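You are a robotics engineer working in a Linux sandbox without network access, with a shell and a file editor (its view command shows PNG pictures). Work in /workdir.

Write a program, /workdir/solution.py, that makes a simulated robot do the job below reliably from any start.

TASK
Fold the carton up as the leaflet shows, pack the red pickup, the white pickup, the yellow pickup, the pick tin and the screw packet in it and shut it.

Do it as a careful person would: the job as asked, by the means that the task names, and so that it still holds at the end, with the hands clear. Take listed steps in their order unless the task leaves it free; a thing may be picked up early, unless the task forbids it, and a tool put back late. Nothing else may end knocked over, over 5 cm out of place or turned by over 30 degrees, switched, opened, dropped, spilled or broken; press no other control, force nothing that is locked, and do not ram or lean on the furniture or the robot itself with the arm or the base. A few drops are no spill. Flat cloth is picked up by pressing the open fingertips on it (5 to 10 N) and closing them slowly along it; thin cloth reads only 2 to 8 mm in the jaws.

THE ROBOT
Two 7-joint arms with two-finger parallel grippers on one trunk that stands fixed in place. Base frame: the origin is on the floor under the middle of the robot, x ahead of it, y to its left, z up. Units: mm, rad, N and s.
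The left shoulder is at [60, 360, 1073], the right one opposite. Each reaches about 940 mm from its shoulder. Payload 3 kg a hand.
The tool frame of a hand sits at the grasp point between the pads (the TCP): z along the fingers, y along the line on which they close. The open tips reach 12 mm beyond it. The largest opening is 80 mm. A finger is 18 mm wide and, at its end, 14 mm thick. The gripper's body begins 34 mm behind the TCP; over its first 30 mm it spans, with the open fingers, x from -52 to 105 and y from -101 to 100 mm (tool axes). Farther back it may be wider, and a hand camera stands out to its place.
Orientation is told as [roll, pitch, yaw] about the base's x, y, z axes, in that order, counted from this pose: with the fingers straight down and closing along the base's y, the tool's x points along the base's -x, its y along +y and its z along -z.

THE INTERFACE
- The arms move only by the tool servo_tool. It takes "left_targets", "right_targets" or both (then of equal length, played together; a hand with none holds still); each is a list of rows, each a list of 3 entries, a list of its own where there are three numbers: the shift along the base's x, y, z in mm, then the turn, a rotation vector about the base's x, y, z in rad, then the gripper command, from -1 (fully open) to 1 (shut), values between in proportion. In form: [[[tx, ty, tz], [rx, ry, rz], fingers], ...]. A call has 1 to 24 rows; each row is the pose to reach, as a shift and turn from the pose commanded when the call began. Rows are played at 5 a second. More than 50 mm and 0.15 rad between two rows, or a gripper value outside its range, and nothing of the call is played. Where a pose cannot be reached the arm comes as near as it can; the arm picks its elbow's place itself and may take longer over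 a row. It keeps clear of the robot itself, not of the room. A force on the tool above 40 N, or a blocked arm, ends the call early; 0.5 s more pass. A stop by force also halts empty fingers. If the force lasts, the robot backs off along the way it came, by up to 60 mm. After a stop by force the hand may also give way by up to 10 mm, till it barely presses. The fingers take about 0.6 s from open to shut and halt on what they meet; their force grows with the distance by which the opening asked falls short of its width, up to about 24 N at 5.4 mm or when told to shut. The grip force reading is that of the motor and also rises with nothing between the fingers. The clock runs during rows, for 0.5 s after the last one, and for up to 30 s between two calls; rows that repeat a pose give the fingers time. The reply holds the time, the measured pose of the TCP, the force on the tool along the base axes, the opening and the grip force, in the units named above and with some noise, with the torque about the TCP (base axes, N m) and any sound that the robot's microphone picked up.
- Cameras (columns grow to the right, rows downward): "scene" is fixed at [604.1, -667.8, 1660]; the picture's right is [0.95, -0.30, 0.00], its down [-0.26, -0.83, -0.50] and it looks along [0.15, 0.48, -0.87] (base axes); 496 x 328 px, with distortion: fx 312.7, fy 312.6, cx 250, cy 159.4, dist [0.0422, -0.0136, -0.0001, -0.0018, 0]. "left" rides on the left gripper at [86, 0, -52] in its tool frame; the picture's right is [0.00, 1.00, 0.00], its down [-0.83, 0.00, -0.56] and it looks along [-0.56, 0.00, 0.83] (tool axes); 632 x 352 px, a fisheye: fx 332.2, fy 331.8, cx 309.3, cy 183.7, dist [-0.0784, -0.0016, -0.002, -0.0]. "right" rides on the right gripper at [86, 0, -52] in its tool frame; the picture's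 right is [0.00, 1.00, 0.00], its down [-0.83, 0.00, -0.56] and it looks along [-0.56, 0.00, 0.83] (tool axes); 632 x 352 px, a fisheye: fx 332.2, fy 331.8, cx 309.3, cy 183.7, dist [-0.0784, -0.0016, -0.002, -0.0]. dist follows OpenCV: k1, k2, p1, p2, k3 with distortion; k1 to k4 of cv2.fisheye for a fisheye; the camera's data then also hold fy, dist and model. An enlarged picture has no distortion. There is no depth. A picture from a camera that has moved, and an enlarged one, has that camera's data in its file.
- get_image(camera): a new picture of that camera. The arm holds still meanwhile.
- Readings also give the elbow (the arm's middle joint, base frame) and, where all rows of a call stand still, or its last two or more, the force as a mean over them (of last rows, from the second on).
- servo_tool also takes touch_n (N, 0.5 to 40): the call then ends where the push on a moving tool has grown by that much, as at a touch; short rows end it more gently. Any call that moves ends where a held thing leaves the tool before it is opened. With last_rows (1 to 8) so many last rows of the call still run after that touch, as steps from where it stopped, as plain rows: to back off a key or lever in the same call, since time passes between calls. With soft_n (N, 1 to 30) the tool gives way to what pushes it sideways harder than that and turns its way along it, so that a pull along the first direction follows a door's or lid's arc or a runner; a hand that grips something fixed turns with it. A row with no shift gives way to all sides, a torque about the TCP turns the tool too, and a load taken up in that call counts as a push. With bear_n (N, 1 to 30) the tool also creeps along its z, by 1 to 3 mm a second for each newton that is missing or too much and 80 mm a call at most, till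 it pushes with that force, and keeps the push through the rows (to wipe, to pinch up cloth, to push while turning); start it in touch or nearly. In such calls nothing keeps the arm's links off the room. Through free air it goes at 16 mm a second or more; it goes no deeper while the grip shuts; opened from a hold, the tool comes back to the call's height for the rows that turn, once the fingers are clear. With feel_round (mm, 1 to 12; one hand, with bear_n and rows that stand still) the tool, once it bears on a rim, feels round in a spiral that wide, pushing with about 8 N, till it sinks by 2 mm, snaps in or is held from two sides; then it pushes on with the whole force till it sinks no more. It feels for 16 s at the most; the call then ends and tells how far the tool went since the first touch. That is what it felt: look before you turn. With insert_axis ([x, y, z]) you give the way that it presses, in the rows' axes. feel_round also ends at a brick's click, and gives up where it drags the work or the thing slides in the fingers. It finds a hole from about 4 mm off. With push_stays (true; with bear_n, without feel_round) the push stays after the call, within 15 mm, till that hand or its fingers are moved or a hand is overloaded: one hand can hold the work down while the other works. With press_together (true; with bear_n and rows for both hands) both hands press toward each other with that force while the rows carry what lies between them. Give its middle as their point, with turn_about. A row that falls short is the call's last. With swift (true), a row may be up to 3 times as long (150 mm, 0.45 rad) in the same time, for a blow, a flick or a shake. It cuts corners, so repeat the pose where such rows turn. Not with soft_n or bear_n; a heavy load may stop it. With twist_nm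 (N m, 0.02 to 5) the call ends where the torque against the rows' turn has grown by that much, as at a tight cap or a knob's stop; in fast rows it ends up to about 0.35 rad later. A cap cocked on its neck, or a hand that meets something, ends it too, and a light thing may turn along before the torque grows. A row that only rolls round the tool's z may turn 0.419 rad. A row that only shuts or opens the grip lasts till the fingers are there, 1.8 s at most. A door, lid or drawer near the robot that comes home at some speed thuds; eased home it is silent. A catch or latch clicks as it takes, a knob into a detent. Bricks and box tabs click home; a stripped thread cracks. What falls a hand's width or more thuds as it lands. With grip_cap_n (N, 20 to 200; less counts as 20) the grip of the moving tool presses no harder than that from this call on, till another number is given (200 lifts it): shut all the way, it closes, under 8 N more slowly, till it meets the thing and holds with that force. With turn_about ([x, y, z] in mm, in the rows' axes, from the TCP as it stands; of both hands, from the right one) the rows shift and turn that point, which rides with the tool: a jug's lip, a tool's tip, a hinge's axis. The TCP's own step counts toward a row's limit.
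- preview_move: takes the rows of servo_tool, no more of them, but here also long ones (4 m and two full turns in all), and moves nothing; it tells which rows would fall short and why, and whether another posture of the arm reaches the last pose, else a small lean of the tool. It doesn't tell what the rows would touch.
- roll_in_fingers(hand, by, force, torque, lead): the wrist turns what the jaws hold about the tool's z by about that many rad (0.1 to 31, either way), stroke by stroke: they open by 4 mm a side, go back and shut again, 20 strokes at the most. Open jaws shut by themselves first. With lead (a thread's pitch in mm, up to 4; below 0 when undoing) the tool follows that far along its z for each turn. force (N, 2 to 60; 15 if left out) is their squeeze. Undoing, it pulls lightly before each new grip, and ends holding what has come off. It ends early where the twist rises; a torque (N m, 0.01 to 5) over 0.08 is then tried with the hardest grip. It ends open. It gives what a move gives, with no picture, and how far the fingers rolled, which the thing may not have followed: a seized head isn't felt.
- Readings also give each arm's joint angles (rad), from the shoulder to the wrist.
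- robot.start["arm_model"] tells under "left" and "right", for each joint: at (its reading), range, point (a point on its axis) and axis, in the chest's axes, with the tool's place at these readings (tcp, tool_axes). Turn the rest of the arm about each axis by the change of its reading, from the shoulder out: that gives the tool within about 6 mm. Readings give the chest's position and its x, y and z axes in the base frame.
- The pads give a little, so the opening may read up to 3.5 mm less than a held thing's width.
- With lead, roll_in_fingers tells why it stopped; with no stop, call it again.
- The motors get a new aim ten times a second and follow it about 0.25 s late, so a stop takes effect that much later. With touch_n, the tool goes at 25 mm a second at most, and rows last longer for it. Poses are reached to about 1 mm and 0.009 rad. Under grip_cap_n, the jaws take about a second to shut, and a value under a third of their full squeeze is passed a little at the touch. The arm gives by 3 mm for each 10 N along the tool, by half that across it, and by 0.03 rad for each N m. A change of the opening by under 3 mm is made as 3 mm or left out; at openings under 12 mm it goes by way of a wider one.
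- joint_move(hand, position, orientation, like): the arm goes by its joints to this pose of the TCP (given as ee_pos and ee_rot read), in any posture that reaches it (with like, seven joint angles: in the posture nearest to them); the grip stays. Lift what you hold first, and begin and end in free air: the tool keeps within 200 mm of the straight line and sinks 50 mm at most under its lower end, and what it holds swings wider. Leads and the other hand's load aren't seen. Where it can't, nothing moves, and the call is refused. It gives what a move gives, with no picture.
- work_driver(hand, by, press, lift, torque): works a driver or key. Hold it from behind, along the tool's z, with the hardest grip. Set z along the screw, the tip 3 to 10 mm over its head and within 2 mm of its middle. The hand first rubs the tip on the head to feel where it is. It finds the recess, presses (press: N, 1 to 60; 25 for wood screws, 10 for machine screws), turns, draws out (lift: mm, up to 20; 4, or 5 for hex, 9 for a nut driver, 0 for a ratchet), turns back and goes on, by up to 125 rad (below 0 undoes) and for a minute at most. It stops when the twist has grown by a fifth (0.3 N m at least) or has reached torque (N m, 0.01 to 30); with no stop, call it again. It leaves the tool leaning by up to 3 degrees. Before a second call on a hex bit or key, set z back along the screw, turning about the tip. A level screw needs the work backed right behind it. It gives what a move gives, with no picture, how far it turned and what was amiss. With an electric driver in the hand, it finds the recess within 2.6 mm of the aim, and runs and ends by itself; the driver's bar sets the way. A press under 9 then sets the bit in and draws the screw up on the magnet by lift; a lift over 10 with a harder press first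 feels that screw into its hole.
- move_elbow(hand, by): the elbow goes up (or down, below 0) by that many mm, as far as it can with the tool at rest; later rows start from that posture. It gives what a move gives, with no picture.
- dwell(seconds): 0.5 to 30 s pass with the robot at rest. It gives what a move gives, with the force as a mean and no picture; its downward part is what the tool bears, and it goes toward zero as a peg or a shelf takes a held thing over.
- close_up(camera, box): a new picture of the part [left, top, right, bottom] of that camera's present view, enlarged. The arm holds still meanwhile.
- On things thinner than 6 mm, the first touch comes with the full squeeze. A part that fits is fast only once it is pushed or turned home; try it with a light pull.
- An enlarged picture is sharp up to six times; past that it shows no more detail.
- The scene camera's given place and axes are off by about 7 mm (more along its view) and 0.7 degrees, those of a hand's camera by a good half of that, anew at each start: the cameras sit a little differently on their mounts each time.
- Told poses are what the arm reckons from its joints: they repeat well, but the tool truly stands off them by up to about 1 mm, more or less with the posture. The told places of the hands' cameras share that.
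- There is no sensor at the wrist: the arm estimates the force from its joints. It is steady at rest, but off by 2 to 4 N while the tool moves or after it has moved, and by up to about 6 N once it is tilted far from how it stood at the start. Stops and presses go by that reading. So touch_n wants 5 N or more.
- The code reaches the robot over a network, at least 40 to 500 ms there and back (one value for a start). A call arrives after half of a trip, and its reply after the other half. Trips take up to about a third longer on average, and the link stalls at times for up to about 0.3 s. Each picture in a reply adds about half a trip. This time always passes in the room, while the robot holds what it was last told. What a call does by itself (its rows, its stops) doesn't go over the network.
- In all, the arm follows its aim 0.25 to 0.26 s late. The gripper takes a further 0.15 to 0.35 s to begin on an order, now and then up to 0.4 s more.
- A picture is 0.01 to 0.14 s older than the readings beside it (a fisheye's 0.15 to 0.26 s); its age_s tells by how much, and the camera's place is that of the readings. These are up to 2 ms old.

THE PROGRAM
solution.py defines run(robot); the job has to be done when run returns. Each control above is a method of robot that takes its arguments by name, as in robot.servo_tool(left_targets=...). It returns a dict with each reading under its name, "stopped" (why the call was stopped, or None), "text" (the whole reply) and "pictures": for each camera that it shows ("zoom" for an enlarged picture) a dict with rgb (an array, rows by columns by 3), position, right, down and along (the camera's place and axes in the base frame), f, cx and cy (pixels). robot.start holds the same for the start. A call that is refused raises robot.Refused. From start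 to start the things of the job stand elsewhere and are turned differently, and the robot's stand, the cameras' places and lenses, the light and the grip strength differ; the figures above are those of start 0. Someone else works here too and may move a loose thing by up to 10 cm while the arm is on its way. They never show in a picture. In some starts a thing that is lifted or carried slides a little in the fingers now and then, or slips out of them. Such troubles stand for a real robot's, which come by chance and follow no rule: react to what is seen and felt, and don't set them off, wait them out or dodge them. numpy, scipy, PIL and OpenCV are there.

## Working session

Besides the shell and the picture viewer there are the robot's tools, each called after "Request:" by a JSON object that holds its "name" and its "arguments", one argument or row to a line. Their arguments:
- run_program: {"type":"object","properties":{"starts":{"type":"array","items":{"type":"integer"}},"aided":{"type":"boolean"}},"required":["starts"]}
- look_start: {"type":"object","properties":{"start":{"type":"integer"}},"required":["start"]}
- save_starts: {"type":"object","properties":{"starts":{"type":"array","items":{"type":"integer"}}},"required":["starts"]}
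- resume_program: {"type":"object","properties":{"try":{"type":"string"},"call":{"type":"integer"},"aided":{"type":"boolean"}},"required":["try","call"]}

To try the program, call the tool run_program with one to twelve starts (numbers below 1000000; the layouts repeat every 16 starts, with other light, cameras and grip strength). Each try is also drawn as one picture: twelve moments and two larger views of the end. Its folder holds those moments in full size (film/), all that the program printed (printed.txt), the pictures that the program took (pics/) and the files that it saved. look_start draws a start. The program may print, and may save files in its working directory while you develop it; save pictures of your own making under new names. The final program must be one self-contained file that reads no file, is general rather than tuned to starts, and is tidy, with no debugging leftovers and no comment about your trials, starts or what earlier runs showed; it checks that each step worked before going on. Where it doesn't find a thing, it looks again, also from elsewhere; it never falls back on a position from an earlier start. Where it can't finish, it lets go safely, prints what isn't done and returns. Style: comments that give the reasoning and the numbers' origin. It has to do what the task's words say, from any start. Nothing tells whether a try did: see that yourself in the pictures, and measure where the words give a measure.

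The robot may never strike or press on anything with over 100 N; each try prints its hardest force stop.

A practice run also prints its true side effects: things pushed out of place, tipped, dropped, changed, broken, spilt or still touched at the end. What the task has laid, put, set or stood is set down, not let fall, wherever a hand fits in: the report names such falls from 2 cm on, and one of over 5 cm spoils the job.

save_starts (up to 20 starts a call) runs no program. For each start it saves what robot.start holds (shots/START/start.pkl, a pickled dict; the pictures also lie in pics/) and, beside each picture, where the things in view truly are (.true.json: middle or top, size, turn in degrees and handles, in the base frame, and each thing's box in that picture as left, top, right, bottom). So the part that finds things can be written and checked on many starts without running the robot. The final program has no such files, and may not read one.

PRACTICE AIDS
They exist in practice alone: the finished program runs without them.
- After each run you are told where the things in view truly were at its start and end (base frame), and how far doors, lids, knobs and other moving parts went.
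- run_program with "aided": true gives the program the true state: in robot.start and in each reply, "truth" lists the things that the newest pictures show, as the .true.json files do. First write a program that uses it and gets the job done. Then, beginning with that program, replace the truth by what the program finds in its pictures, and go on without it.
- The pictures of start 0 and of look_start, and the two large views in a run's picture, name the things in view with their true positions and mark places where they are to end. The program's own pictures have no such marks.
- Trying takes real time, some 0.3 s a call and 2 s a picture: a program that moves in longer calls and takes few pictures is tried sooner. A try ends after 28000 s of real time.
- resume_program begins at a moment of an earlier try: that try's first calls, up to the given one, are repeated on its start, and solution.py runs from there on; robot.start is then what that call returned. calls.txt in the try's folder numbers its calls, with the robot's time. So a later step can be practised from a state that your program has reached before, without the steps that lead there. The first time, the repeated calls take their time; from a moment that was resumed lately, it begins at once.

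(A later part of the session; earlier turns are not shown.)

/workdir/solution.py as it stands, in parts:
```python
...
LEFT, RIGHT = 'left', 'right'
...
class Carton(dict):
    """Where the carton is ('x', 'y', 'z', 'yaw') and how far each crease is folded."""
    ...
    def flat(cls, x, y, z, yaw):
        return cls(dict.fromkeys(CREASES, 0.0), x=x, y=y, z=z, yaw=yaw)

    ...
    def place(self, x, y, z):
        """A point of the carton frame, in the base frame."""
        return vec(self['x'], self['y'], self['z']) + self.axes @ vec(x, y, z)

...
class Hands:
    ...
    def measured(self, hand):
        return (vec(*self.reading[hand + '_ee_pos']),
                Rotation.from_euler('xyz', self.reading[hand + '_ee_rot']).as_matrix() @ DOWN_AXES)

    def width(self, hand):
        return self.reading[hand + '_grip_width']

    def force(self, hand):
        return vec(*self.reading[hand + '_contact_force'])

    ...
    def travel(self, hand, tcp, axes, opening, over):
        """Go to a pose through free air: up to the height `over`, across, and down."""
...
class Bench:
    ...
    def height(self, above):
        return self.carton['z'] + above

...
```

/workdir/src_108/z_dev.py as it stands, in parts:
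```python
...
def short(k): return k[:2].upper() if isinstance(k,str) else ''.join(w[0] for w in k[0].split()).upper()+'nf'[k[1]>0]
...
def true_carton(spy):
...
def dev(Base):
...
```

Request:
{"name": "run_program", "arguments": {
  "starts": [73,9,25],
  "aided": true
}}

```text
start 73: the program ran to its end; ended at 98 s after 43 calls; force stops 0; side effects: none; picture: runs/115_start73/film.png
truly, at the start (base frame, mm): carton middle [722.0, -211.0, 741.0], turned -162.0 degrees; red pickup middle [820.0, 116.0, 758.0], turned -74.0 degrees; carton inside top [722.0, -212.0, 743.0], turned -162.0 degrees; white pickup middle [765.0, 96.0, 758.0], turned -83.0 degrees; yellow pickup middle [710.0, 77.0, 758.0], turned -76.0 degrees; pick tin middle [628.0, 107.0, 757.0], turned -68.0 degrees; screw packet middle [644.0, 28.0, 757.0], turned -84.0 degrees; carton right side middle [616.0, -246.0, 741.0], turned to 0.0 degrees (shut 90.0, open 0.0); carton right front ear middle [581.0, -139.0, 741.0], turned to -0.0 degrees (shut 90.0, open 0.0); carton right back ear middle [651.0, -351.0, 741.0], turned to 0.0 degrees (shut 90.0, open 0.0); carton front wall middle [687.0, -105.0, 741.0], turned to -0.0 degrees (shut 90.0, open 0.0); carton wall top middle [678.0, -79.0, 741.0], turned to -0.0 degrees (shut 90.0, open 0.0); carton inner wall middle [669.0, -53.0, 741.0], turned to -0.0 degrees (shut 90.0, open 0.0); grey t-shirt middle [715.0, 356.0, 781.0], its own corners (two of the hem, then the upper outer ends) [[579.0, 400.0, 742.0], [715.0, 374.0, 741.0], [629.0, 279.0, 743.0], [645.0, 434.0, 741.0]], the middle of its top edge [854.0, 347.0, 749.0], 13% lying open; carton back wall middle [757.0, -317.0, 741.0], turned to -0.0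 degrees (shut 90.0, open 0.0); packing board middle [720.0, 85.0, 744.0], turned -78.0 degrees
truly, at the end (base frame, mm): carton middle [592.0, -235.0, 742.0], turned 180.0 degrees; red pickup middle [820.0, 116.0, 758.0], turned -74.0 degrees; carton inside top [592.0, -236.0, 743.0], turned 180.0 degrees; white pickup middle [765.0, 96.0, 758.0], turned -83.0 degrees; yellow pickup middle [710.0, 77.0, 758.0], turned -76.0 degrees; pick tin middle [628.0, 107.0, 757.0], turned -68.0 degrees; screw packet middle [644.0, 28.0, 757.0], turned -84.0 degrees; carton back wall middle [592.0, -346.0, 742.0], turned to -0.0 degrees (shut 90.0, open 0.0); carton left side middle [703.0, -235.0, 742.0], turned to -0.1 degrees (shut 90.0, open 0.0); carton left back ear middle [703.0, -345.0, 742.0], turned to 0.0 degrees (shut 90.0, open 0.0); carton right side middle [481.0, -234.0, 742.0], turned to 0.1 degrees (shut 90.0, open 0.0); carton right back ear middle [481.0, -345.0, 742.0], turned to 0.1 degrees (shut 90.0, open 0.0); carton front wall middle [592.0, -123.0, 742.0], turned to 0.0 degrees (shut 90.0, open 0.0); carton lid middle [592.0, -452.0, 742.0], turned to 0.0 degrees (shut 90.0, open 0.0); carton wall top middle [592.0, -95.0, 742.0], turned to -0.0 degrees (shut 90.0, open 0.0); carton left lid wing middle [693.0, -455.0, 742.0], turned to 0.0 degrees (shut 90.0, open 0.0)
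truly, parts that move: carton right side turns from 90 (shut) to 0 (open) degrees: 0 at the start, 0 to 0.1 on the way, 0.1 at the end; carton right front ear turns from 90 (shut) to 0 (open) degrees: -0 at the start, -0 to -0 on the way, 0 at the end; carton right back ear turns from 90 (shut) to 0 (open) degrees: 0 at the start, 0 to 0.1 on the way, 0.1 at the end; carton front wall turns from 90 (shut) to 0 (open) degrees: -0 at the start, -0 to -0 on the way, 0 at the end; carton wall top turns from 90 (shut) to 0 (open) degrees: -0 at the start, -0 to -0 on the way, -0 at the end; carton inner wall turns from 90 (shut) to 0 (open) degrees: -0 at the start, -0 to -0 on the way, -0 at the end; carton back wall turns from 90 (shut) to 0 (open) degrees: -0 at the start, -0 to 0.1 on the way, -0 at the end; carton left side turns from 90 (shut) to 0 (open) degrees: 0 at the start, -0.1 to 0.1 on the way, -0.1 at the end
== survey call 0 t0
   touch e[0 -0 3] F[-1 -1 6] w0 d -1 1 0
   z 740.57 front 533 -0.3 room -22 [1.5, 1.1, 5.8, 0.0, 0.2, 0.1]
== lay_blank call 17 t37
  see21 r q0.97 723 -212 18.2 err 0.8 -0.6 0.2
  see26 r q0.98 681 -224 15.6 err 0.6 -0.1 -0.4
  see31 r q0.87 655 -224 1.1 err 1.4 -0.4 0.1
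  see38 r q0.88 656 -236 1.1 err 0.9 -1.1 0.1
  see43 r q0.97 593 -235 -0.2 err 1.2 -0.1 -0.2
== end call 43 t97
------------------------------------------------------------------------------------------------------------------------------------------------------------------------------------------------------------------------------------------------------------------------------------------------------------

start 9: the program ran to its end; ended at 91 s after 43 calls; force stops 0; side effects: none; picture: runs/115_start9/film.png
truly, at the start (base frame, mm): carton middle [722.0, -211.0, 741.0], turned -162.0 degrees; red pickup middle [820.0, 116.0, 758.0], turned -74.0 degrees; carton inside top [722.0, -212.0, 743.0], turned -162.0 degrees; white pickup middle [765.0, 96.0, 758.0], turned -83.0 degrees; yellow pickup middle [710.0, 77.0, 758.0], turned -76.0 degrees; pick tin middle [628.0, 107.0, 757.0], turned -68.0 degrees; screw packet middle [644.0, 28.0, 757.0], turned -84.0 degrees; grey t-shirt middle [715.0, 356.0, 781.0], its own corners (two of the hem, then the upper outer ends) [[579.0, 400.0, 742.0], [715.0, 374.0, 741.0], [629.0, 279.0, 743.0], [645.0, 434.0, 741.0]], the middle of its top edge [854.0, 347.0, 749.0], 13% lying open; carton right side middle [616.0, -246.0, 741.0], turned to 0.0 degrees (shut 90.0, open 0.0); carton right front ear middle [581.0, -139.0, 741.0], turned to -0.0 degrees (shut 90.0, open 0.0); carton front wall middle [687.0, -105.0, 741.0], turned to -0.0 degrees (shut 90.0, open 0.0); carton right back ear middle [651.0, -351.0, 741.0], turned to 0.0 degrees (shut 90.0, open 0.0); carton back wall middle [757.0, -317.0, 741.0], turned to -0.0 degrees (shut 90.0, open 0.0); carton wall top middle [678.0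, -79.0, 741.0], turned to -0.0 degrees (shut 90.0, open 0.0); packing board middle [720.0, 85.0, 744.0], turned -78.0 degrees; carton inner wall middle [669.0, -53.0, 741.0], turned to -0.0 degrees (shut 90.0, open 0.0)
truly, at the end (base frame, mm): carton middle [591.0, -236.0, 742.0], turned -180.0 degrees; red pickup middle [820.0, 116.0, 758.0], turned -74.0 degrees; carton inside top [591.0, -238.0, 743.0], turned -180.0 degrees; white pickup middle [765.0, 96.0, 758.0], turned -83.0 degrees; yellow pickup middle [710.0, 77.0, 758.0], turned -76.0 degrees; pick tin middle [628.0, 107.0, 757.0], turned -68.0 degrees; screw packet middle [644.0, 28.0, 757.0], turned -84.0 degrees; carton back wall middle [591.0, -347.0, 742.0], turned to -0.0 degrees (shut 90.0, open 0.0); carton left side middle [702.0, -236.0, 742.0], turned to -0.1 degrees (shut 90.0, open 0.0); carton left back ear middle [702.0, -346.0, 742.0], turned to -0.0 degrees (shut 90.0, open 0.0); carton right side middle [479.0, -236.0, 742.0], turned to 0.1 degrees (shut 90.0, open 0.0); carton right back ear middle [480.0, -347.0, 742.0], turned to 0.1 degrees (shut 90.0, open 0.0); carton front wall middle [590.0, -125.0, 742.0], turned to 0.0 degrees (shut 90.0, open 0.0); carton lid middle [591.0, -453.0, 742.0], turned to 0.0 degrees (shut 90.0, open 0.0); carton wall top middle [590.0, -97.0, 742.0], turned to 0.0 degrees (shut 90.0, open 0.0); carton left front ear middle [701.0, -123.0, 742.0], turned to 0.1 degrees (shut 90.0, open 0.0)
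truly, parts that move: carton right side turns from 90 (shut) to 0 (open) degrees: 0 at the start, 0 to 0.1 on the way, 0.1 at the end; carton right front ear turns from 90 (shut) to 0 (open) degrees: -0 at the start, -0 to -0 on the way, 0 at the end; carton front wall turns from 90 (shut) to 0 (open) degrees: -0 at the start, -0 to -0 on the way, 0 at the end; carton right back ear turns from 90 (shut) to 0 (open) degrees: 0 at the start, 0 to 0.1 on the way, 0.1 at the end; carton back wall turns from 90 (shut) to 0 (open) degrees: -0 at the start, -0 to 0.1 on the way, -0 at the end; carton wall top turns from 90 (shut) to 0 (open) degrees: -0 at the start, -0 to -0 on the way, 0 at the end; carton inner wall turns from 90 (shut) to 0 (open) degrees: -0 at the start, -0 to -0 on the way, -0 at the end; carton left side turns from 90 (shut) to 0 (open) degrees: 0 at the start, -0.1 to 0.1 on the way, -0.1 at the end
== survey call 0 t0
   touch e[-0 -0 3] F[-3 0 5] w0 d 0 -2 -0
   z 740.27 front 531 0.1 room -20 [-1.6, 5.4, -2.1, 0.0, -0.0, -0.5]
== lay_blank call 17 t34
  see21 r q1.00 722 -209 18.5 err 0.0 2.1 0.5
  see26 r q0.96 679 -222 16.0 err 0.1 2.2 0.0
  see31 r q0.86 654 -224 1.5 err -0.1 2.0 0.5
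  see38 r q0.85 655 -235 1.4 err 0.0 2.1 0.4
  see43 r q0.92 591 -235 0.4 err -0.4 1.5 0.4
== end call 43 t91
------------------------------------------------------------------------------------------------------------------------------------------------------------------------------------------------------------------------------------------------------------------------------------------------------------

start 25: the program ran to its end; ended at 86 s after 43 calls; force stops 0; side effects: none; picture: runs/115_start25/film.png
truly, at the start (base frame, mm): carton middle [722.0, -211.0, 741.0], turned -162.0 degrees; red pickup middle [820.0, 116.0, 758.0], turned -74.0 degrees; carton inside top [722.0, -212.0, 743.0], turned -162.0 degrees; white pickup middle [765.0, 96.0, 758.0], turned -83.0 degrees; yellow pickup middle [710.0, 77.0, 758.0], turned -76.0 degrees; pick tin middle [628.0, 107.0, 757.0], turned -68.0 degrees; screw packet middle [644.0, 28.0, 757.0], turned -84.0 degrees; carton right front ear middle [581.0, -139.0, 741.0], turned to -0.0 degrees (shut 90.0, open 0.0); carton right side middle [616.0, -246.0, 741.0], turned to 0.0 degrees (shut 90.0, open 0.0); carton front wall middle [687.0, -105.0, 741.0], turned to -0.0 degrees (shut 90.0, open 0.0); carton wall top middle [678.0, -79.0, 741.0], turned to -0.0 degrees (shut 90.0, open 0.0); carton right back ear middle [651.0, -351.0, 741.0], turned to 0.0 degrees (shut 90.0, open 0.0); carton inner wall middle [669.0, -53.0, 741.0], turned to -0.0 degrees (shut 90.0, open 0.0); grey t-shirt middle [715.0, 356.0, 781.0], its own corners (two of the hem, then the upper outer ends) [[579.0, 400.0, 742.0], [715.0, 374.0, 741.0], [629.0, 279.0, 743.0], [645.0, 434.0, 741.0]],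 the middle of its top edge [854.0, 347.0, 749.0], 13% lying open; packing board middle [720.0, 85.0, 744.0], turned -78.0 degrees; carton back wall middle [757.0, -317.0, 741.0], turned to -0.0 degrees (shut 90.0, open 0.0)
truly, at the end (base frame, mm): carton middle [591.0, -235.0, 742.0], turned -180.0 degrees; red pickup middle [820.0, 116.0, 758.0], turned -74.0 degrees; carton inside top [591.0, -237.0, 743.0], turned -180.0 degrees; white pickup middle [765.0, 96.0, 758.0], turned -83.0 degrees; yellow pickup middle [710.0, 77.0, 758.0], turned -76.0 degrees; pick tin middle [628.0, 107.0, 757.0], turned -68.0 degrees; screw packet middle [644.0, 28.0, 757.0], turned -84.0 degrees; carton back wall middle [591.0, -346.0, 742.0], turned to -0.0 degrees (shut 90.0, open 0.0); carton left side middle [702.0, -235.0, 742.0], turned to -0.1 degrees (shut 90.0, open 0.0); carton left back ear middle [702.0, -346.0, 742.0], turned to 0.0 degrees (shut 90.0, open 0.0); carton right side middle [480.0, -235.0, 742.0], turned to 0.1 degrees (shut 90.0, open 0.0); carton right back ear middle [480.0, -346.0, 742.0], turned to 0.1 degrees (shut 90.0, open 0.0); carton front wall middle [591.0, -124.0, 742.0], turned to 0.0 degrees (shut 90.0, open 0.0); carton lid middle [591.0, -452.0, 742.0], turned to 0.0 degrees (shut 90.0, open 0.0); carton wall top middle [591.0, -96.0, 742.0], turned to 0.0 degrees (shut 90.0, open 0.0); carton left front ear middle [702.0, -123.0, 742.0], turned to 0.1 degrees (shut 90.0, open 0.0)
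truly, parts that move: carton right front ear turns from 90 (shut) to 0 (open) degrees: -0 at the start, -0 to -0 on the way, 0 at the end; carton right side turns from 90 (shut) to 0 (open) degrees: 0 at the start, 0 to 0.1 on the way, 0.1 at the end; carton front wall turns from 90 (shut) to 0 (open) degrees: -0 at the start, -0 to 0.1 on the way, 0 at the end; carton wall top turns from 90 (shut) to 0 (open) degrees: -0 at the start, -0 to -0 on the way, 0 at the end; carton right back ear turns from 90 (shut) to 0 (open) degrees: 0 at the start, 0 to 0.1 on the way, 0.1 at the end; carton inner wall turns from 90 (shut) to 0 (open) degrees: -0 at the start, -0 to -0 on the way, -0 at the end; carton back wall turns from 90 (shut) to 0 (open) degrees: -0 at the start, -0 to 0.1 on the way, -0 at the end; carton left side turns from 90 (shut) to 0 (open) degrees: 0 at the start, -0.1 to 0.1 on the way, -0.1 at the end
== survey call 0 t0
   touch e[0 0 3] F[-3 -0 7] w0 d -1 1 0
   z 740.97 front 533 -0.3 room -22 [0.4, -1.8, 4.3, 0.1, -0.1, -0.3]
== lay_blank call 17 t32
  see21 r q1.00 723 -211 18.1 err 1.5 -0.2 0.1
  see26 r q0.97 681 -224 15.2 err 2.0 -0.6 0.2
  see31 r q0.86 656 -224 1.1 err 1.1 -0.4 0.1
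  see38 r q0.86 657 -236 1.1 err 1.0 -0.1 0.1
  see43 r q0.84 592 -236 -0.0 err 1.1 -0.7 -0.0
== end call 43 t86
------------------------------------------------------------------------------------------------------------------------------------------------------------------------------------------------------------------------------------------------------------------------------------------------------------
```

```bash
cd /workdir && cat src/[a-x]_*.py src/z_dev.py > solution.py && cat >> solution.py <<'F'
def run(robot):
    j=dev(Try)(robot); H=j.hands
    c=Carton.flat(594.6,-237.3,740.57,-2.1); j.carton=c
    axes=j.axes(90); goal=c.place(-122.5,-126,29.6)
    H.travel(RIGHT,goal,axes,0,j.height(100))
    j.spy.get_image(camera='scene'); t=true_carton(j.spy); tcp,ax=H.measured(RIGHT)
    print((c.axes.T@(tcp-c.place(0,0,0))).round(1),H.width(RIGHT),H.force(RIGHT),{short(k):round(v,1) for k,v in t.items() if short(k) in('Sn','BEn','X','Y')})
    print('-'*200)
F
```

```text
(no output)
```

Request:
{"name": "resume_program", "arguments": {
  "try": "108_start73",
  "call": 132,
  "aided": true
}}

```text
start 73: the program ran to its end; ended at 303 s after 2 calls; force stops 0; side effects: px box inner is still touched; picture: runs/116_start73/film.png
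truly, at the start (base frame, mm): carton middle [722.0, -211.0, 741.0], turned -162.0 degrees; red pickup middle [820.0, 116.0, 758.0], turned -74.0 degrees; carton inside top [722.0, -212.0, 743.0], turned -162.0 degrees; white pickup middle [765.0, 96.0, 758.0], turned -83.0 degrees; yellow pickup middle [710.0, 77.0, 758.0], turned -76.0 degrees; pick tin middle [628.0, 107.0, 757.0], turned -68.0 degrees; screw packet middle [644.0, 28.0, 757.0], turned -84.0 degrees; carton right side middle [616.0, -246.0, 741.0], turned to 0.0 degrees (shut 90.0, open 0.0); carton right front ear middle [581.0, -139.0, 741.0], turned to -0.0 degrees (shut 90.0, open 0.0); carton right back ear middle [651.0, -351.0, 741.0], turned to 0.0 degrees (shut 90.0, open 0.0); carton front wall middle [687.0, -105.0, 741.0], turned to -0.0 degrees (shut 90.0, open 0.0); carton wall top middle [678.0, -79.0, 741.0], turned to -0.0 degrees (shut 90.0, open 0.0); carton inner wall middle [669.0, -53.0, 741.0], turned to -0.0 degrees (shut 90.0, open 0.0); grey t-shirt middle [715.0, 356.0, 781.0], its own corners (two of the hem, then the upper outer ends) [[579.0, 400.0, 742.0], [715.0, 374.0, 741.0], [629.0, 279.0, 743.0], [645.0, 434.0, 741.0]], the middle of its top edge [854.0, 347.0, 749.0], 13% lying open; carton back wall middle [757.0, -317.0, 741.0], turned to -0.0 degrees (shut 90.0, open 0.0); packing board middle [720.0, 85.0, 744.0], turned -78.0 degrees
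truly, at the end (base frame, mm): carton middle [595.0, -237.0, 742.0], turned 178.0 degrees; red pickup middle [817.0, 111.0, 758.0], turned -71.0 degrees; carton inside top [595.0, -238.0, 743.0], turned 178.0 degrees; screw packet middle [646.0, 14.0, 757.0], turned -81.0 degrees; carton inner wall middle [601.0, -70.0, 741.0], turned to 0.4 degrees (shut 90.0, open 0.0); carton wall top middle [600.0, -98.0, 741.0], turned to -0.3 degrees (shut 90.0, open 0.0); carton right back ear middle [498.0, -344.0, 765.0], turned to -0.7 degrees (shut 90.0, open 0.0); carton front wall middle [599.0, -125.0, 741.0], turned to -0.0 degrees (shut 90.0, open 0.0); carton right front ear middle [532.0, -145.0, 773.0], turned to 77.5 degrees (shut 90.0, open 0.0); carton left front ear middle [664.0, -150.0, 773.0], turned to 79.4 degrees (shut 90.0, open 0.0); carton right lid wing middle [486.0, -453.0, 741.0], turned to 0.0 degrees (shut 90.0, open 0.0); carton back wall middle [591.0, -348.0, 742.0], turned to -0.1 degrees (shut 90.0, open 0.0); carton right side middle [502.0, -233.0, 765.0], turned to 73.2 degrees (shut 90.0, open 0.0); carton lid middle [588.0, -454.0, 742.0], turned to 0.1 degrees (shut 90.0, open 0.0); carton left side middle [689.0, -240.0, 765.0], turned to 73.6 degrees (shut 90.0, open 0.0); packing board middle [718.0, 74.0, 744.0], turned -75.0 degrees
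truly, parts that move: carton right side turns from 90 (shut) to 0 (open) degrees: 0 at the start, 0 to 73.2 on the way, 73.2 at the end; carton right front ear turns from 90 (shut) to 0 (open) degrees: -0 at the start, -0 to 77.5 on the way, 77.5 at the end; carton right back ear turns from 90 (shut) to 0 (open) degrees: 0 at the start, -0.7 to 0 on the way, -0.7 at the end; carton front wall turns from 90 (shut) to 0 (open) degrees: -0 at the start, -0 to -0 on the way, -0 at the end; carton wall top turns from 90 (shut) to 0 (open) degrees: -0 at the start, -0.3 to -0 on the way, -0.3 at the end; carton inner wall turns from 90 (shut) to 0 (open) degrees: -0 at the start, -0 to 0.4 on the way, 0.4 at the end; carton back wall turns from 90 (shut) to 0 (open) degrees: -0 at the start, -0.1 to -0 on the way, -0.1 at the end; carton left front ear turns from 90 (shut) to 0 (open) degrees: 79.4 at the start, 79.4 to 79.4 on the way, 79.4 at the end
[-122.7 -125.8   29.9] 0.0 [0.3 0.5 0.5] {'Sn': 73.2, 'BEn': -0.7, 'X': 595.0, 'Y': -237.0}
--------------------------------------------------------------------------------------------------------------------------------------------------------------------------------------------------------
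```

```bash
cd /workdir && ./fin && cp solution.py final_117.py && rm -rf src_117 && cp -r src src_117
```

```text
1852 lines
```

Request:
{"name": "run_program", "arguments": {
  "starts": [80,81,84,85,86,87,88,89,90,91,92,93]
}}

```text
start 80: the program ran to its end; ended at 1238 s after 588 calls; force stops 0; side effects: none; picture: runs/117_start80/film.png
truly, at the start (base frame, mm): carton middle [710.0, -218.0, 741.0], turned -169.0 degrees; red pickup middle [886.0, 119.0, 758.0], turned -84.0 degrees; carton inside top [711.0, -220.0, 743.0], turned -169.0 degrees; white pickup middle [829.0, 109.0, 758.0], turned -93.0 degrees; yellow pickup middle [771.0, 100.0, 758.0], turned -86.0 degrees; pick tin middle [696.0, 144.0, 757.0], turned -78.0 degrees; screw packet middle [698.0, 64.0, 757.0], turned -94.0 degrees; carton right side middle [601.0, -239.0, 741.0], turned to 0.0 degrees (shut 90.0, open 0.0); grey t-shirt middle [715.0, 356.0, 781.0], its own corners (two of the hem, then the upper outer ends) [[579.0, 400.0, 742.0], [715.0, 374.0, 741.0], [629.0, 279.0, 743.0], [645.0, 434.0, 741.0]], the middle of its top edge [854.0, 347.0, 749.0], 13% lying open; carton right front ear middle [580.0, -128.0, 741.0], turned to -0.0 degrees (shut 90.0, open 0.0); carton right back ear middle [622.0, -348.0, 741.0], turned to 0.0 degrees (shut 90.0, open 0.0); carton front wall middle [690.0, -109.0, 741.0], turned to -0.0 degrees (shut 90.0, open 0.0); carton back wall middle [731.0, -328.0, 741.0], turned to -0.0 degrees (shut 90.0, open 0.0); carton wall top middle [685.0, -82.0, 741.0], turned to -0.0 degrees (shut 90.0, open 0.0); carton inner wall middle [680.0, -55.0, 741.0], turned to -0.0 degrees (shut 90.0, open 0.0); packing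 board middle [782.0, 106.0, 744.0], turned -88.0 degrees
truly, at the end (base frame, mm): carton middle [628.0, -129.0, 741.0], turned -180.0 degrees; red pickup middle [585.0, -102.0, 752.0], turned -90.0 degrees; carton inside top [628.0, -130.0, 743.0], turned -180.0 degrees; white pickup middle [625.0, -99.0, 752.0], turned -90.0 degrees; yellow pickup middle [665.0, -105.0, 752.0], turned -90.0 degrees; pick tin middle [656.0, -176.0, 751.0], turned -38.0 degrees; screw packet middle [589.0, -175.0, 751.0], turned -91.0 degrees; grey t-shirt middle [715.0, 356.0, 781.0], its own corners (two of the hem, then the upper outer ends) [[579.0, 400.0, 742.0], [715.0, 374.0, 741.0], [629.0, 279.0, 743.0], [645.0, 434.0, 741.0]], the middle of its top edge [854.0, 347.0, 749.0], 13% lying open; carton wall top middle [628.0, -45.0, 790.0], turned to 91.9 degrees (shut 90.0, open 0.0); carton front wall middle [628.0, -42.0, 766.0], turned to 89.4 degrees (shut 90.0, open 0.0); carton inner wall middle [628.0, -49.0, 766.0], turned to 87.3 degrees (shut 90.0, open 0.0); packing board middle [764.0, 109.0, 744.0], turned -87.0 degrees; carton right side middle [542.0, -129.0, 766.0], turned to 89.6 degrees (shut 90.0, open 0.0); carton right lid wing middle [549.0, -133.0, 770.0], turned to 97.3 degrees (shut 90.0, open 0.0); carton lid middle [628.0, -136.0, 789.0], turned to 93.3 degrees (shut 90.0, open 0.0); carton right back ear middle [570.0, -213.0, 766.0], turned to 89.4 degrees (shut 90.0, open 0.0)
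truly, parts that move: carton right side turns from 90 (shut) to 0 (open) degrees: 0 at the start, 0 to 139.8 on the way, 89.6 at the end; carton right front ear turns from 90 (shut) to 0 (open) degrees: -0 at the start, -6.6 to 121.1 on the way, 89.6 at the end; carton right back ear turns from 90 (shut) to 0 (open) degrees: 0 at the start, -6.7 to 164.9 on the way, 89.4 at the end; carton front wall turns from 90 (shut) to 0 (open) degrees: -0 at the start, -0.1 to 94.2 on the way, 89.4 at the end; carton back wall turns from 90 (shut) to 0 (open) degrees: -0 at the start, -0.6 to 90.7 on the way, 87.5 at the end; carton wall top turns from 90 (shut) to 0 (open) degrees: -0 at the start, -0.6 to 97.7 on the way, 91.9 at the end; carton inner wall turns from 90 (shut) to 0 (open) degrees: -0 at the start, -0 to 108.6 on the way, 87.3 at the end; carton left side turns from 90 (shut) to 0 (open) degrees: 0 at the start, -0.1 to 144.1 on the way, 91 at the end
Trouble with packing the yellow pickup: it slipped out of the fingers.
The carton is folded, packed and shut.

start 81: the program ran to its end; ended at 1149 s after 570 calls; force stops 0; side effects: none; picture: runs/117_start81/film.png
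truly, at the start (base frame, mm): carton middle [738.0, -274.0, 741.0], turned 164.0 degrees; red pickup middle [874.0, 105.0, 758.0], turned -84.0 degrees; carton inside top [738.0, -276.0, 743.0], turned 164.0 degrees; white pickup middle [816.0, 96.0, 758.0], turned -93.0 degrees; yellow pickup middle [759.0, 86.0, 758.0], turned -86.0 degrees; pick tin middle [683.0, 130.0, 757.0], turned -78.0 degrees; screw packet middle [686.0, 50.0, 757.0], turned -94.0 degrees; carton right back ear middle [601.0, -350.0, 741.0], turned to 0.0 degrees (shut 90.0, open 0.0); carton right side middle [631.0, -243.0, 741.0], turned to 0.0 degrees (shut 90.0, open 0.0); carton right lid wing middle [580.0, -458.0, 741.0], turned to 0.0 degrees (shut 90.0, open 0.0); carton back wall middle [708.0, -381.0, 741.0], turned to -0.0 degrees (shut 90.0, open 0.0); carton lid middle [678.0, -483.0, 741.0], turned to 0.0 degrees (shut 90.0, open 0.0); carton right front ear middle [663.0, -135.0, 741.0], turned to -0.0 degrees (shut 90.0, open 0.0); grey t-shirt middle [765.0, 306.0, 781.0], its own corners (two of the hem, then the upper outer ends) [[629.0, 350.0, 742.0], [765.0, 324.0, 741.0], [679.0, 229.0, 743.0], [695.0, 385.0, 741.0]], the middle of its top edge [904.0, 297.0, 749.0], 13% lying open; packing board middle [769.0, 92.0, 744.0], turned -88.0 degrees; carton front wall middle [769.0, -167.0, 741.0], turned to -0.0 degrees (shut 90.0, open 0.0)
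truly, at the end (base frame, mm): carton middle [678.0, -127.0, 741.0], turned -180.0 degrees; red pickup middle [637.0, -100.0, 752.0], turned -90.0 degrees; carton inside top [678.0, -129.0, 743.0], turned -180.0 degrees; white pickup middle [677.0, -98.0, 752.0], turned -90.0 degrees; yellow pickup middle [716.0, -101.0, 752.0], turned -90.0 degrees; pick tin middle [708.0, -176.0, 751.0], turned -39.0 degrees; screw packet middle [640.0, -174.0, 751.0], turned -90.0 degrees; grey t-shirt middle [765.0, 306.0, 781.0], its own corners (two of the hem, then the upper outer ends) [[629.0, 350.0, 742.0], [765.0, 324.0, 741.0], [679.0, 229.0, 743.0], [695.0, 385.0, 741.0]], the middle of its top edge [904.0, 297.0, 749.0], 13% lying open; carton wall top middle [678.0, -44.0, 791.0], turned to 88.5 degrees (shut 90.0, open 0.0); carton front wall middle [678.0, -41.0, 766.0], turned to 89.4 degrees (shut 90.0, open 0.0); packing board middle [769.0, 92.0, 744.0], turned -88.0 degrees; carton inner wall middle [678.0, -48.0, 767.0], turned to 90.6 degrees (shut 90.0, open 0.0); carton lid flap middle [678.0, -52.0, 768.0], turned to 86.5 degrees (shut 90.0, open 0.0); carton right side middle [592.0, -128.0, 766.0], turned to 89.9 degrees (shut 90.0, open 0.0); carton right lid wing middle [599.0, -132.0, 770.0], turned to 97.3 degrees (shut 90.0, open 0.0); carton lid middle [678.0, -134.0, 789.0], turned to 93.3 degrees (shut 90.0, open 0.0)
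truly, parts that move: carton right back ear turns from 90 (shut) to 0 (open) degrees: 0 at the start, -7.2 to 164.6 on the way, 90.1 at the end; carton right side turns from 90 (shut) to 0 (open) degrees: 0 at the start, 0 to 140.1 on the way, 89.9 at the end; carton right lid wing turns from 90 (shut) to 0 (open) degrees: 0 at the start, 0 to 170.2 on the way, 97.3 at the end; carton back wall turns from 90 (shut) to 0 (open) degrees: -0 at the start, -0.5 to 90.7 on the way, 87.6 at the end; carton lid turns from 90 (shut) to 0 (open) degrees: 0 at the start, -3 to 93.3 on the way, 93.3 at the end; carton right front ear turns from 90 (shut) to 0 (open) degrees: -0 at the start, -7 to 120.8 on the way, 89.6 at the end; carton front wall turns from 90 (shut) to 0 (open) degrees: -0 at the start, -0.5 to 93.8 on the way, 89.4 at the end; carton wall top turns from 90 (shut) to 0 (open) degrees: -0 at the start, -0.5 to 98.6 on the way, 88.5 at the end
The carton is folded, packed and shut.

start 84: the program ran to its end; ended at 1228 s after 534 calls; force stops 0; side effects: none; picture: runs/117_start84/film.png
truly, at the start (base frame, mm): carton middle [731.0, -166.0, 741.0], turned -164.0 degrees; red pickup middle [822.0, 235.0, 758.0], turned -70.0 degrees; carton inside top [732.0, -168.0, 743.0], turned -164.0 degrees; white pickup middle [768.0, 211.0, 758.0], turned -79.0 degrees; yellow pickup middle [714.0, 188.0, 758.0], turned -72.0 degrees; pick tin middle [631.0, 212.0, 757.0], turned -64.0 degrees; screw packet middle [652.0, 135.0, 757.0], turned -80.0 degrees; carton right side middle [625.0, -197.0, 741.0], turned to 0.0 degrees (shut 90.0, open 0.0); carton right front ear middle [593.0, -89.0, 741.0], turned to -0.0 degrees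 (shut 90.0, open 0.0); carton right back ear middle [656.0, -303.0, 741.0], turned to 0.0 degrees (shut 90.0, open 0.0); carton front wall middle [700.0, -59.0, 741.0], turned to -0.0 degrees (shut 90.0, open 0.0); carton back wall middle [763.0, -273.0, 741.0], turned to -0.0 degrees (shut 90.0, open 0.0); carton wall top middle [692.0, -32.0, 741.0], turned to -0.0 degrees (shut 90.0, open 0.0); carton inner wall middle [684.0, -6.0, 741.0], turned to 0.0 degrees (shut 90.0, open 0.0); grey t-shirt middle [715.0, 456.0, 781.0], its own corners (two of the hem, then the upper outer ends) [[579.0, 500.0, 742.0], [715.0, 474.0, 741.0], [629.0, 379.0, 743.0], [645.0, 534.0, 741.0]], the middle of its top edge [854.0, 447.0, 749.0], 13% lying open; carton left side middle [838.0, -135.0, 741.0], turned to 0.0 degrees (shut 90.0, open 0.0)
truly, at the end (base frame, mm): carton middle [627.0, -128.0, 741.0], turned -180.0 degrees; red pickup middle [585.0, -101.0, 752.0], turned -90.0 degrees; carton inside top [627.0, -129.0, 743.0], turned -180.0 degrees; white pickup middle [625.0, -96.0, 752.0], turned -90.0 degrees; yellow pickup middle [665.0, -99.0, 752.0], turned -90.0 degrees; pick tin middle [656.0, -173.0, 751.0], turned -24.0 degrees; screw packet middle [586.0, -171.0, 751.0], turned -91.0 degrees; packing board middle [723.0, 197.0, 744.0], turned -74.0 degrees; carton wall top middle [626.0, -44.0, 791.0], turned to 89.7 degrees (shut 90.0, open 0.0); carton front wall middle [626.0, -41.0, 766.0], turned to 89.4 degrees (shut 90.0, open 0.0); carton inner wall middle [626.0, -48.0, 766.0], turned to 89.5 degrees (shut 90.0, open 0.0); grey t-shirt middle [715.0, 456.0, 781.0], its own corners (two of the hem, then the upper outer ends) [[579.0, 500.0, 742.0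], [715.0, 474.0, 741.0], [629.0, 379.0, 743.0], [645.0, 534.0, 741.0]], the middle of its top edge [854.0, 447.0, 749.0], 13% lying open; carton right side middle [540.0, -128.0, 766.0], turned to 90.4 degrees (shut 90.0, open 0.0); carton right lid wing middle [547.0, -132.0, 771.0], turned to 97.8 degrees (shut 90.0, open 0.0); carton lid middle [627.0, -135.0, 790.0], turned to 93.1 degrees (shut 90.0, open 0.0); carton right back ear middle [568.0, -211.0, 766.0], turned to 89.5 degrees (shut 90.0, open 0.0)
truly, parts that move: carton right side turns from 90 (shut) to 0 (open) degrees: 0 at the start, 0 to 138.9 on the way, 90.4 at the end; carton right front ear turns from 90 (shut) to 0 (open) degrees: -0 at the start, -5.3 to 127.9 on the way, 89.6 at the end; carton right back ear turns from 90 (shut) to 0 (open) degrees: 0 at the start, -5.5 to 163.5 on the way, 89.5 at the end; carton front wall turns from 90 (shut) to 0 (open) degrees: -0 at the start, -0.5 to 93.9 on the way, 89.4 at the end; carton back wall turns from 90 (shut) to 0 (open) degrees: -0 at the start, -0.3 to 90.7 on the way, 87.5 at the end; carton wall top turns from 90 (shut) to 0 (open) degrees: -0 at the start, -0.6 to 98.8 on the way, 89.7 at the end; carton inner wall turns from 90 (shut) to 0 (open) degrees: 0 at the start, 0 to 110.2 on the way, 89.5 at the end; carton left side turns from 90 (shut) to 0 (open) degrees: 0 at the start, -0.1 to 144 on the way, 90.6 at the end
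The carton is folded, packed and shut.

start 85: the program ran to its end; ended at 1108 s after 536 calls; force stops 0; side effects: none; picture: runs/117_start85/film.png
truly, at the start (base frame, mm): carton middle [711.0, -219.0, 741.0], turned 172.0 degrees; red pickup middle [826.0, 86.0, 758.0], turned -105.0 degrees; carton inside top [711.0, -221.0, 743.0], turned 172.0 degrees; white pickup middle [769.0, 97.0, 758.0], turned -114.0 degrees; yellow pickup middle [711.0, 108.0, 758.0], turned -107.0 degrees; pick tin middle [656.0, 176.0, 757.0], turned -99.0 degrees; screw packet middle [630.0, 100.0, 757.0], turned -115.0 degrees; carton right side middle [601.0, -204.0, 741.0], turned to 0.0 degrees (shut 90.0, open 0.0); carton right back ear middle [586.0, -313.0, 741.0], turned to 0.0 degrees (shut 90.0, open 0.0); carton right front ear middle [617.0, -92.0, 741.0], turned to -0.0 degrees (shut 90.0, open 0.0); grey t-shirt middle [715.0, 356.0, 781.0], its own corners (two of the hem, then the upper outer ends) [[579.0, 400.0, 742.0], [715.0, 374.0, 741.0], [629.0, 279.0, 743.0], [645.0, 435.0, 741.0]], the middle of its top edge [854.0, 347.0, 749.0], 13% lying open; carton back wall middle [695.0, -330.0, 741.0], turned to -0.0 degrees (shut 90.0, open 0.0); carton right lid wing middle [580.0, -423.0, 741.0], turned to 0.0 degrees (shut 90.0, open 0.0); carton front wall middle [727.0, -109.0, 741.0], turned to -0.0 degrees (shut 90.0, open 0.0); carton lid middle [680.0, -435.0, 741.0], turned to 0.0 degrees (shut 90.0, open 0.0); carton wall top middle [731.0, -82.0, 741.0], turned to -0.0 degrees (shut 90.0, open 0.0)
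truly, at the end (base frame, mm): carton middle [624.0, -130.0, 741.0], turned -179.0 degrees; red pickup middle [582.0, -105.0, 752.0], turned -89.0 degrees; carton inside top [624.0, -132.0, 743.0], turned -179.0 degrees; white pickup middle [621.0, -100.0, 752.0], turned -89.0 degrees; yellow pickup middle [662.0, -102.0, 752.0], turned -89.0 degrees; pick tin middle [654.0, -177.0, 751.0], turned -58.0 degrees; screw packet middle [584.0, -177.0, 751.0], turned -91.0 degrees; grey t-shirt middle [715.0, 356.0, 781.0], its own corners (two of the hem, then the upper outer ends) [[579.0, 400.0, 742.0], [715.0, 374.0, 741.0], [629.0, 279.0, 743.0], [645.0, 435.0, 741.0]], the middle of its top edge [854.0, 347.0, 749.0], 13% lying open; carton wall top middle [622.0, -47.0, 790.0], turned to 91.0 degrees (shut 90.0, open 0.0); packing board middle [724.0, 110.0, 744.0], turned -109.0 degrees; carton front wall middle [622.0, -43.0, 766.0], turned to 89.4 degrees (shut 90.0, open 0.0); carton inner wall middle [622.0, -51.0, 766.0], turned to 88.2 degrees (shut 90.0, open 0.0); carton right side middle [537.0, -132.0, 766.0], turned to 89.4 degrees (shut 90.0, open 0.0); carton right lid wing middle [544.0, -136.0, 770.0], turned to 97.3 degrees (shut 90.0, open 0.0); carton lid middle [624.0, -137.0, 789.0], turned to 93.6 degrees (shut 90.0, open 0.0); carton right back ear middle [566.0, -215.0, 766.0], turned to 89.4 degrees (shut 90.0, open 0.0)
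truly, parts that move: carton right side turns from 90 (shut) to 0 (open) degrees: 0 at the start, 0 to 140.8 on the way, 89.4 at the end; carton right back ear turns from 90 (shut) to 0 (open) degrees: 0 at the start, -8.4 to 162.7 on the way, 89.4 at the end; carton right front ear turns from 90 (shut) to 0 (open) degrees: -0 at the start, -8.2 to 122.2 on the way, 89.6 at the end; carton back wall turns from 90 (shut) to 0 (open) degrees: -0 at the start, -0.6 to 90.7 on the way, 87.5 at the end; carton right lid wing turns from 90 (shut) to 0 (open) degrees: 0 at the start, 0 to 171.2 on the way, 97.3 at the end; carton front wall turns from 90 (shut) to 0 (open) degrees: -0 at the start, -0.4 to 93.9 on the way, 89.4 at the end; carton lid turns from 90 (shut) to 0 (open) degrees: 0 at the start, -3.1 to 93.6 on the way, 93.6 at the end; carton wall top turns from 90 (shut) to 0 (open) degrees: -0 at the start, -0.6 to 97.9 on the way, 91 at the end
The carton is folded, packed and shut.

start 86: the program ran to its end; ended at 1141 s after 572 calls; force stops 0; side effects: none; picture: runs/117_start86/film.png
truly, at the start (base frame, mm): carton middle [697.0, -191.0, 741.0], turned -150.0 degrees; red pickup middle [822.0, 212.0, 758.0], turned -70.0 degrees; carton inside top [697.0, -192.0, 743.0], turned -150.0 degrees; white pickup middle [769.0, 189.0, 758.0], turned -79.0 degrees; yellow pickup middle [715.0, 165.0, 758.0], turned -72.0 degrees; pick tin middle [631.0, 190.0, 757.0], turned -64.0 degrees; screw packet middle [653.0, 113.0, 757.0], turned -80.0 degrees; carton right front ear middle [544.0, -150.0, 741.0], turned to -0.0 degrees (shut 90.0, open 0.0); carton right side middle [601.0, -247.0, 741.0], turned to 0.0 degrees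 (shut 90.0, open 0.0); carton front wall middle [640.0, -95.0, 741.0], turned to -0.0 degrees (shut 90.0, open 0.0); carton wall top middle [626.0, -71.0, 741.0], turned to -0.0 degrees (shut 90.0, open 0.0); carton inner wall middle [612.0, -47.0, 741.0], turned to -0.0 degrees (shut 90.0, open 0.0); packing board middle [724.0, 174.0, 744.0], turned -74.0 degrees; grey t-shirt middle [715.0, 456.0, 781.0], its own corners (two of the hem, then the upper outer ends) [[579.0, 500.0, 742.0], [715.0, 474.0, 741.0], [629.0, 379.0, 743.0], [645.0, 534.0, 741.0]], the middle of its top edge [854.0, 447.0, 749.0], 13% lying open; carton right back ear middle [657.0, -342.0, 741.0], turned to 0.0 degrees (shut 90.0, open 0.0); carton left front ear middle [735.0, -38.0, 741.0], turned to -0.0 degrees (shut 90.0, open 0.0)
truly, at the end (base frame, mm): carton middle [625.0, -128.0, 741.0], turned -179.0 degrees; red pickup middle [584.0, -100.0, 752.0], turned -90.0 degrees; carton inside top [625.0, -129.0, 743.0], turned -179.0 degrees; white pickup middle [624.0, -98.0, 752.0], turned -89.0 degrees; yellow pickup middle [664.0, -99.0, 752.0], turned -90.0 degrees; pick tin middle [654.0, -174.0, 751.0], turned -25.0 degrees; screw packet middle [585.0, -170.0, 751.0], turned -91.0 degrees; packing board middle [724.0, 174.0, 744.0], turned -74.0 degrees; carton wall top middle [624.0, -44.0, 791.0], turned to 89.8 degrees (shut 90.0, open 0.0); carton front wall middle [624.0, -41.0, 766.0], turned to 89.4 degrees (shut 90.0, open 0.0); carton inner wall middle [624.0, -48.0, 766.0], turned to 89.3 degrees (shut 90.0, open 0.0); grey t-shirt middle [715.0, 456.0, 781.0], its own corners (two of the hem, then the upper outer ends) [[579.0, 500.0, 742.0], [715.0, 474.0,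 741.0], [629.0, 379.0, 743.0], [645.0, 534.0, 741.0]], the middle of its top edge [854.0, 447.0, 749.0], 13% lying open; carton right side middle [539.0, -129.0, 766.0], turned to 89.3 degrees (shut 90.0, open 0.0); carton right lid wing middle [546.0, -132.0, 771.0], turned to 97.5 degrees (shut 90.0, open 0.0); carton lid middle [625.0, -135.0, 790.0], turned to 92.9 degrees (shut 90.0, open 0.0); carton right back ear middle [567.0, -212.0, 766.0], turned to 89.6 degrees (shut 90.0, open 0.0)
truly, parts that move: carton right front ear turns from 90 (shut) to 0 (open) degrees: -0 at the start, -4.5 to 127 on the way, 89.6 at the end; carton right side turns from 90 (shut) to 0 (open) degrees: 0 at the start, 0 to 138.4 on the way, 89.3 at the end; carton front wall turns from 90 (shut) to 0 (open) degrees: -0 at the start, -0.4 to 94.1 on the way, 89.4 at the end; carton wall top turns from 90 (shut) to 0 (open) degrees: -0 at the start, -0.6 to 98.2 on the way, 89.8 at the end; carton inner wall turns from 90 (shut) to 0 (open) degrees: -0 at the start, -0 to 108.7 on the way, 89.3 at the end; carton right back ear turns from 90 (shut) to 0 (open) degrees: 0 at the start, -4.6 to 163.7 on the way, 89.6 at the end; carton left front ear turns from 90 (shut) to 0 (open) degrees: -0 at the start, -17.5 to 116.6 on the way, 89.6 at the end; carton back wall turns from 90 (shut) to 0 (open) degrees: -0 at the start, -0.3 to 90.7 on the way, 87.6 at the end
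Trouble with packing the red pickup: it is not in the fingers.
Trouble with packing the red pickup: it slipped out of the fingers.
The carton is folded, packed and shut.

start 87: the program ran to its end; ended at 1243 s after 592 calls; force stops 0; side effects: none; picture: runs/117_start87/film.png
truly, at the start (base frame, mm): carton middle [696.0, -274.0, 741.0], turned -154.0 degrees; red pickup middle [820.0, 140.0, 758.0], turned -87.0 degrees; carton inside top [697.0, -276.0, 743.0], turned -154.0 degrees; white pickup middle [762.0, 134.0, 758.0], turned -96.0 degrees; yellow pickup middle [704.0, 127.0, 758.0], turned -89.0 degrees; pick tin middle [631.0, 174.0, 757.0], turned -81.0 degrees; screw packet middle [629.0, 94.0, 757.0], turned -97.0 degrees; carton front wall middle [648.0, -174.0, 741.0], turned to -0.0 degrees (shut 90.0, open 0.0); carton wall top middle [636.0, -148.0, 741.0], turned to -0.0 degrees (shut 90.0, open 0.0); carton inner wall middle [624.0, -124.0, 741.0], turned to 0.0 degrees (shut 90.0, open 0.0); carton right front ear middle [548.0, -220.0, 741.0], turned to -0.0 degrees (shut 90.0, open 0.0); carton left front ear middle [748.0, -125.0, 741.0], turned to -0.0 degrees (shut 90.0, open 0.0); carton right side middle [596.0, -322.0, 741.0], turned to 0.0 degrees (shut 90.0, open 0.0); carton left side middle [796.0, -226.0, 741.0], turned to 0.0 degrees (shut 90.0, open 0.0); carton back wall middle [744.0, -375.0, 741.0], turned to -0.0 degrees (shut 90.0, open 0.0); carton right back ear middle [644.0, -422.0, 741.0], turned to 0.0 degrees (shut 90.0, open 0.0)
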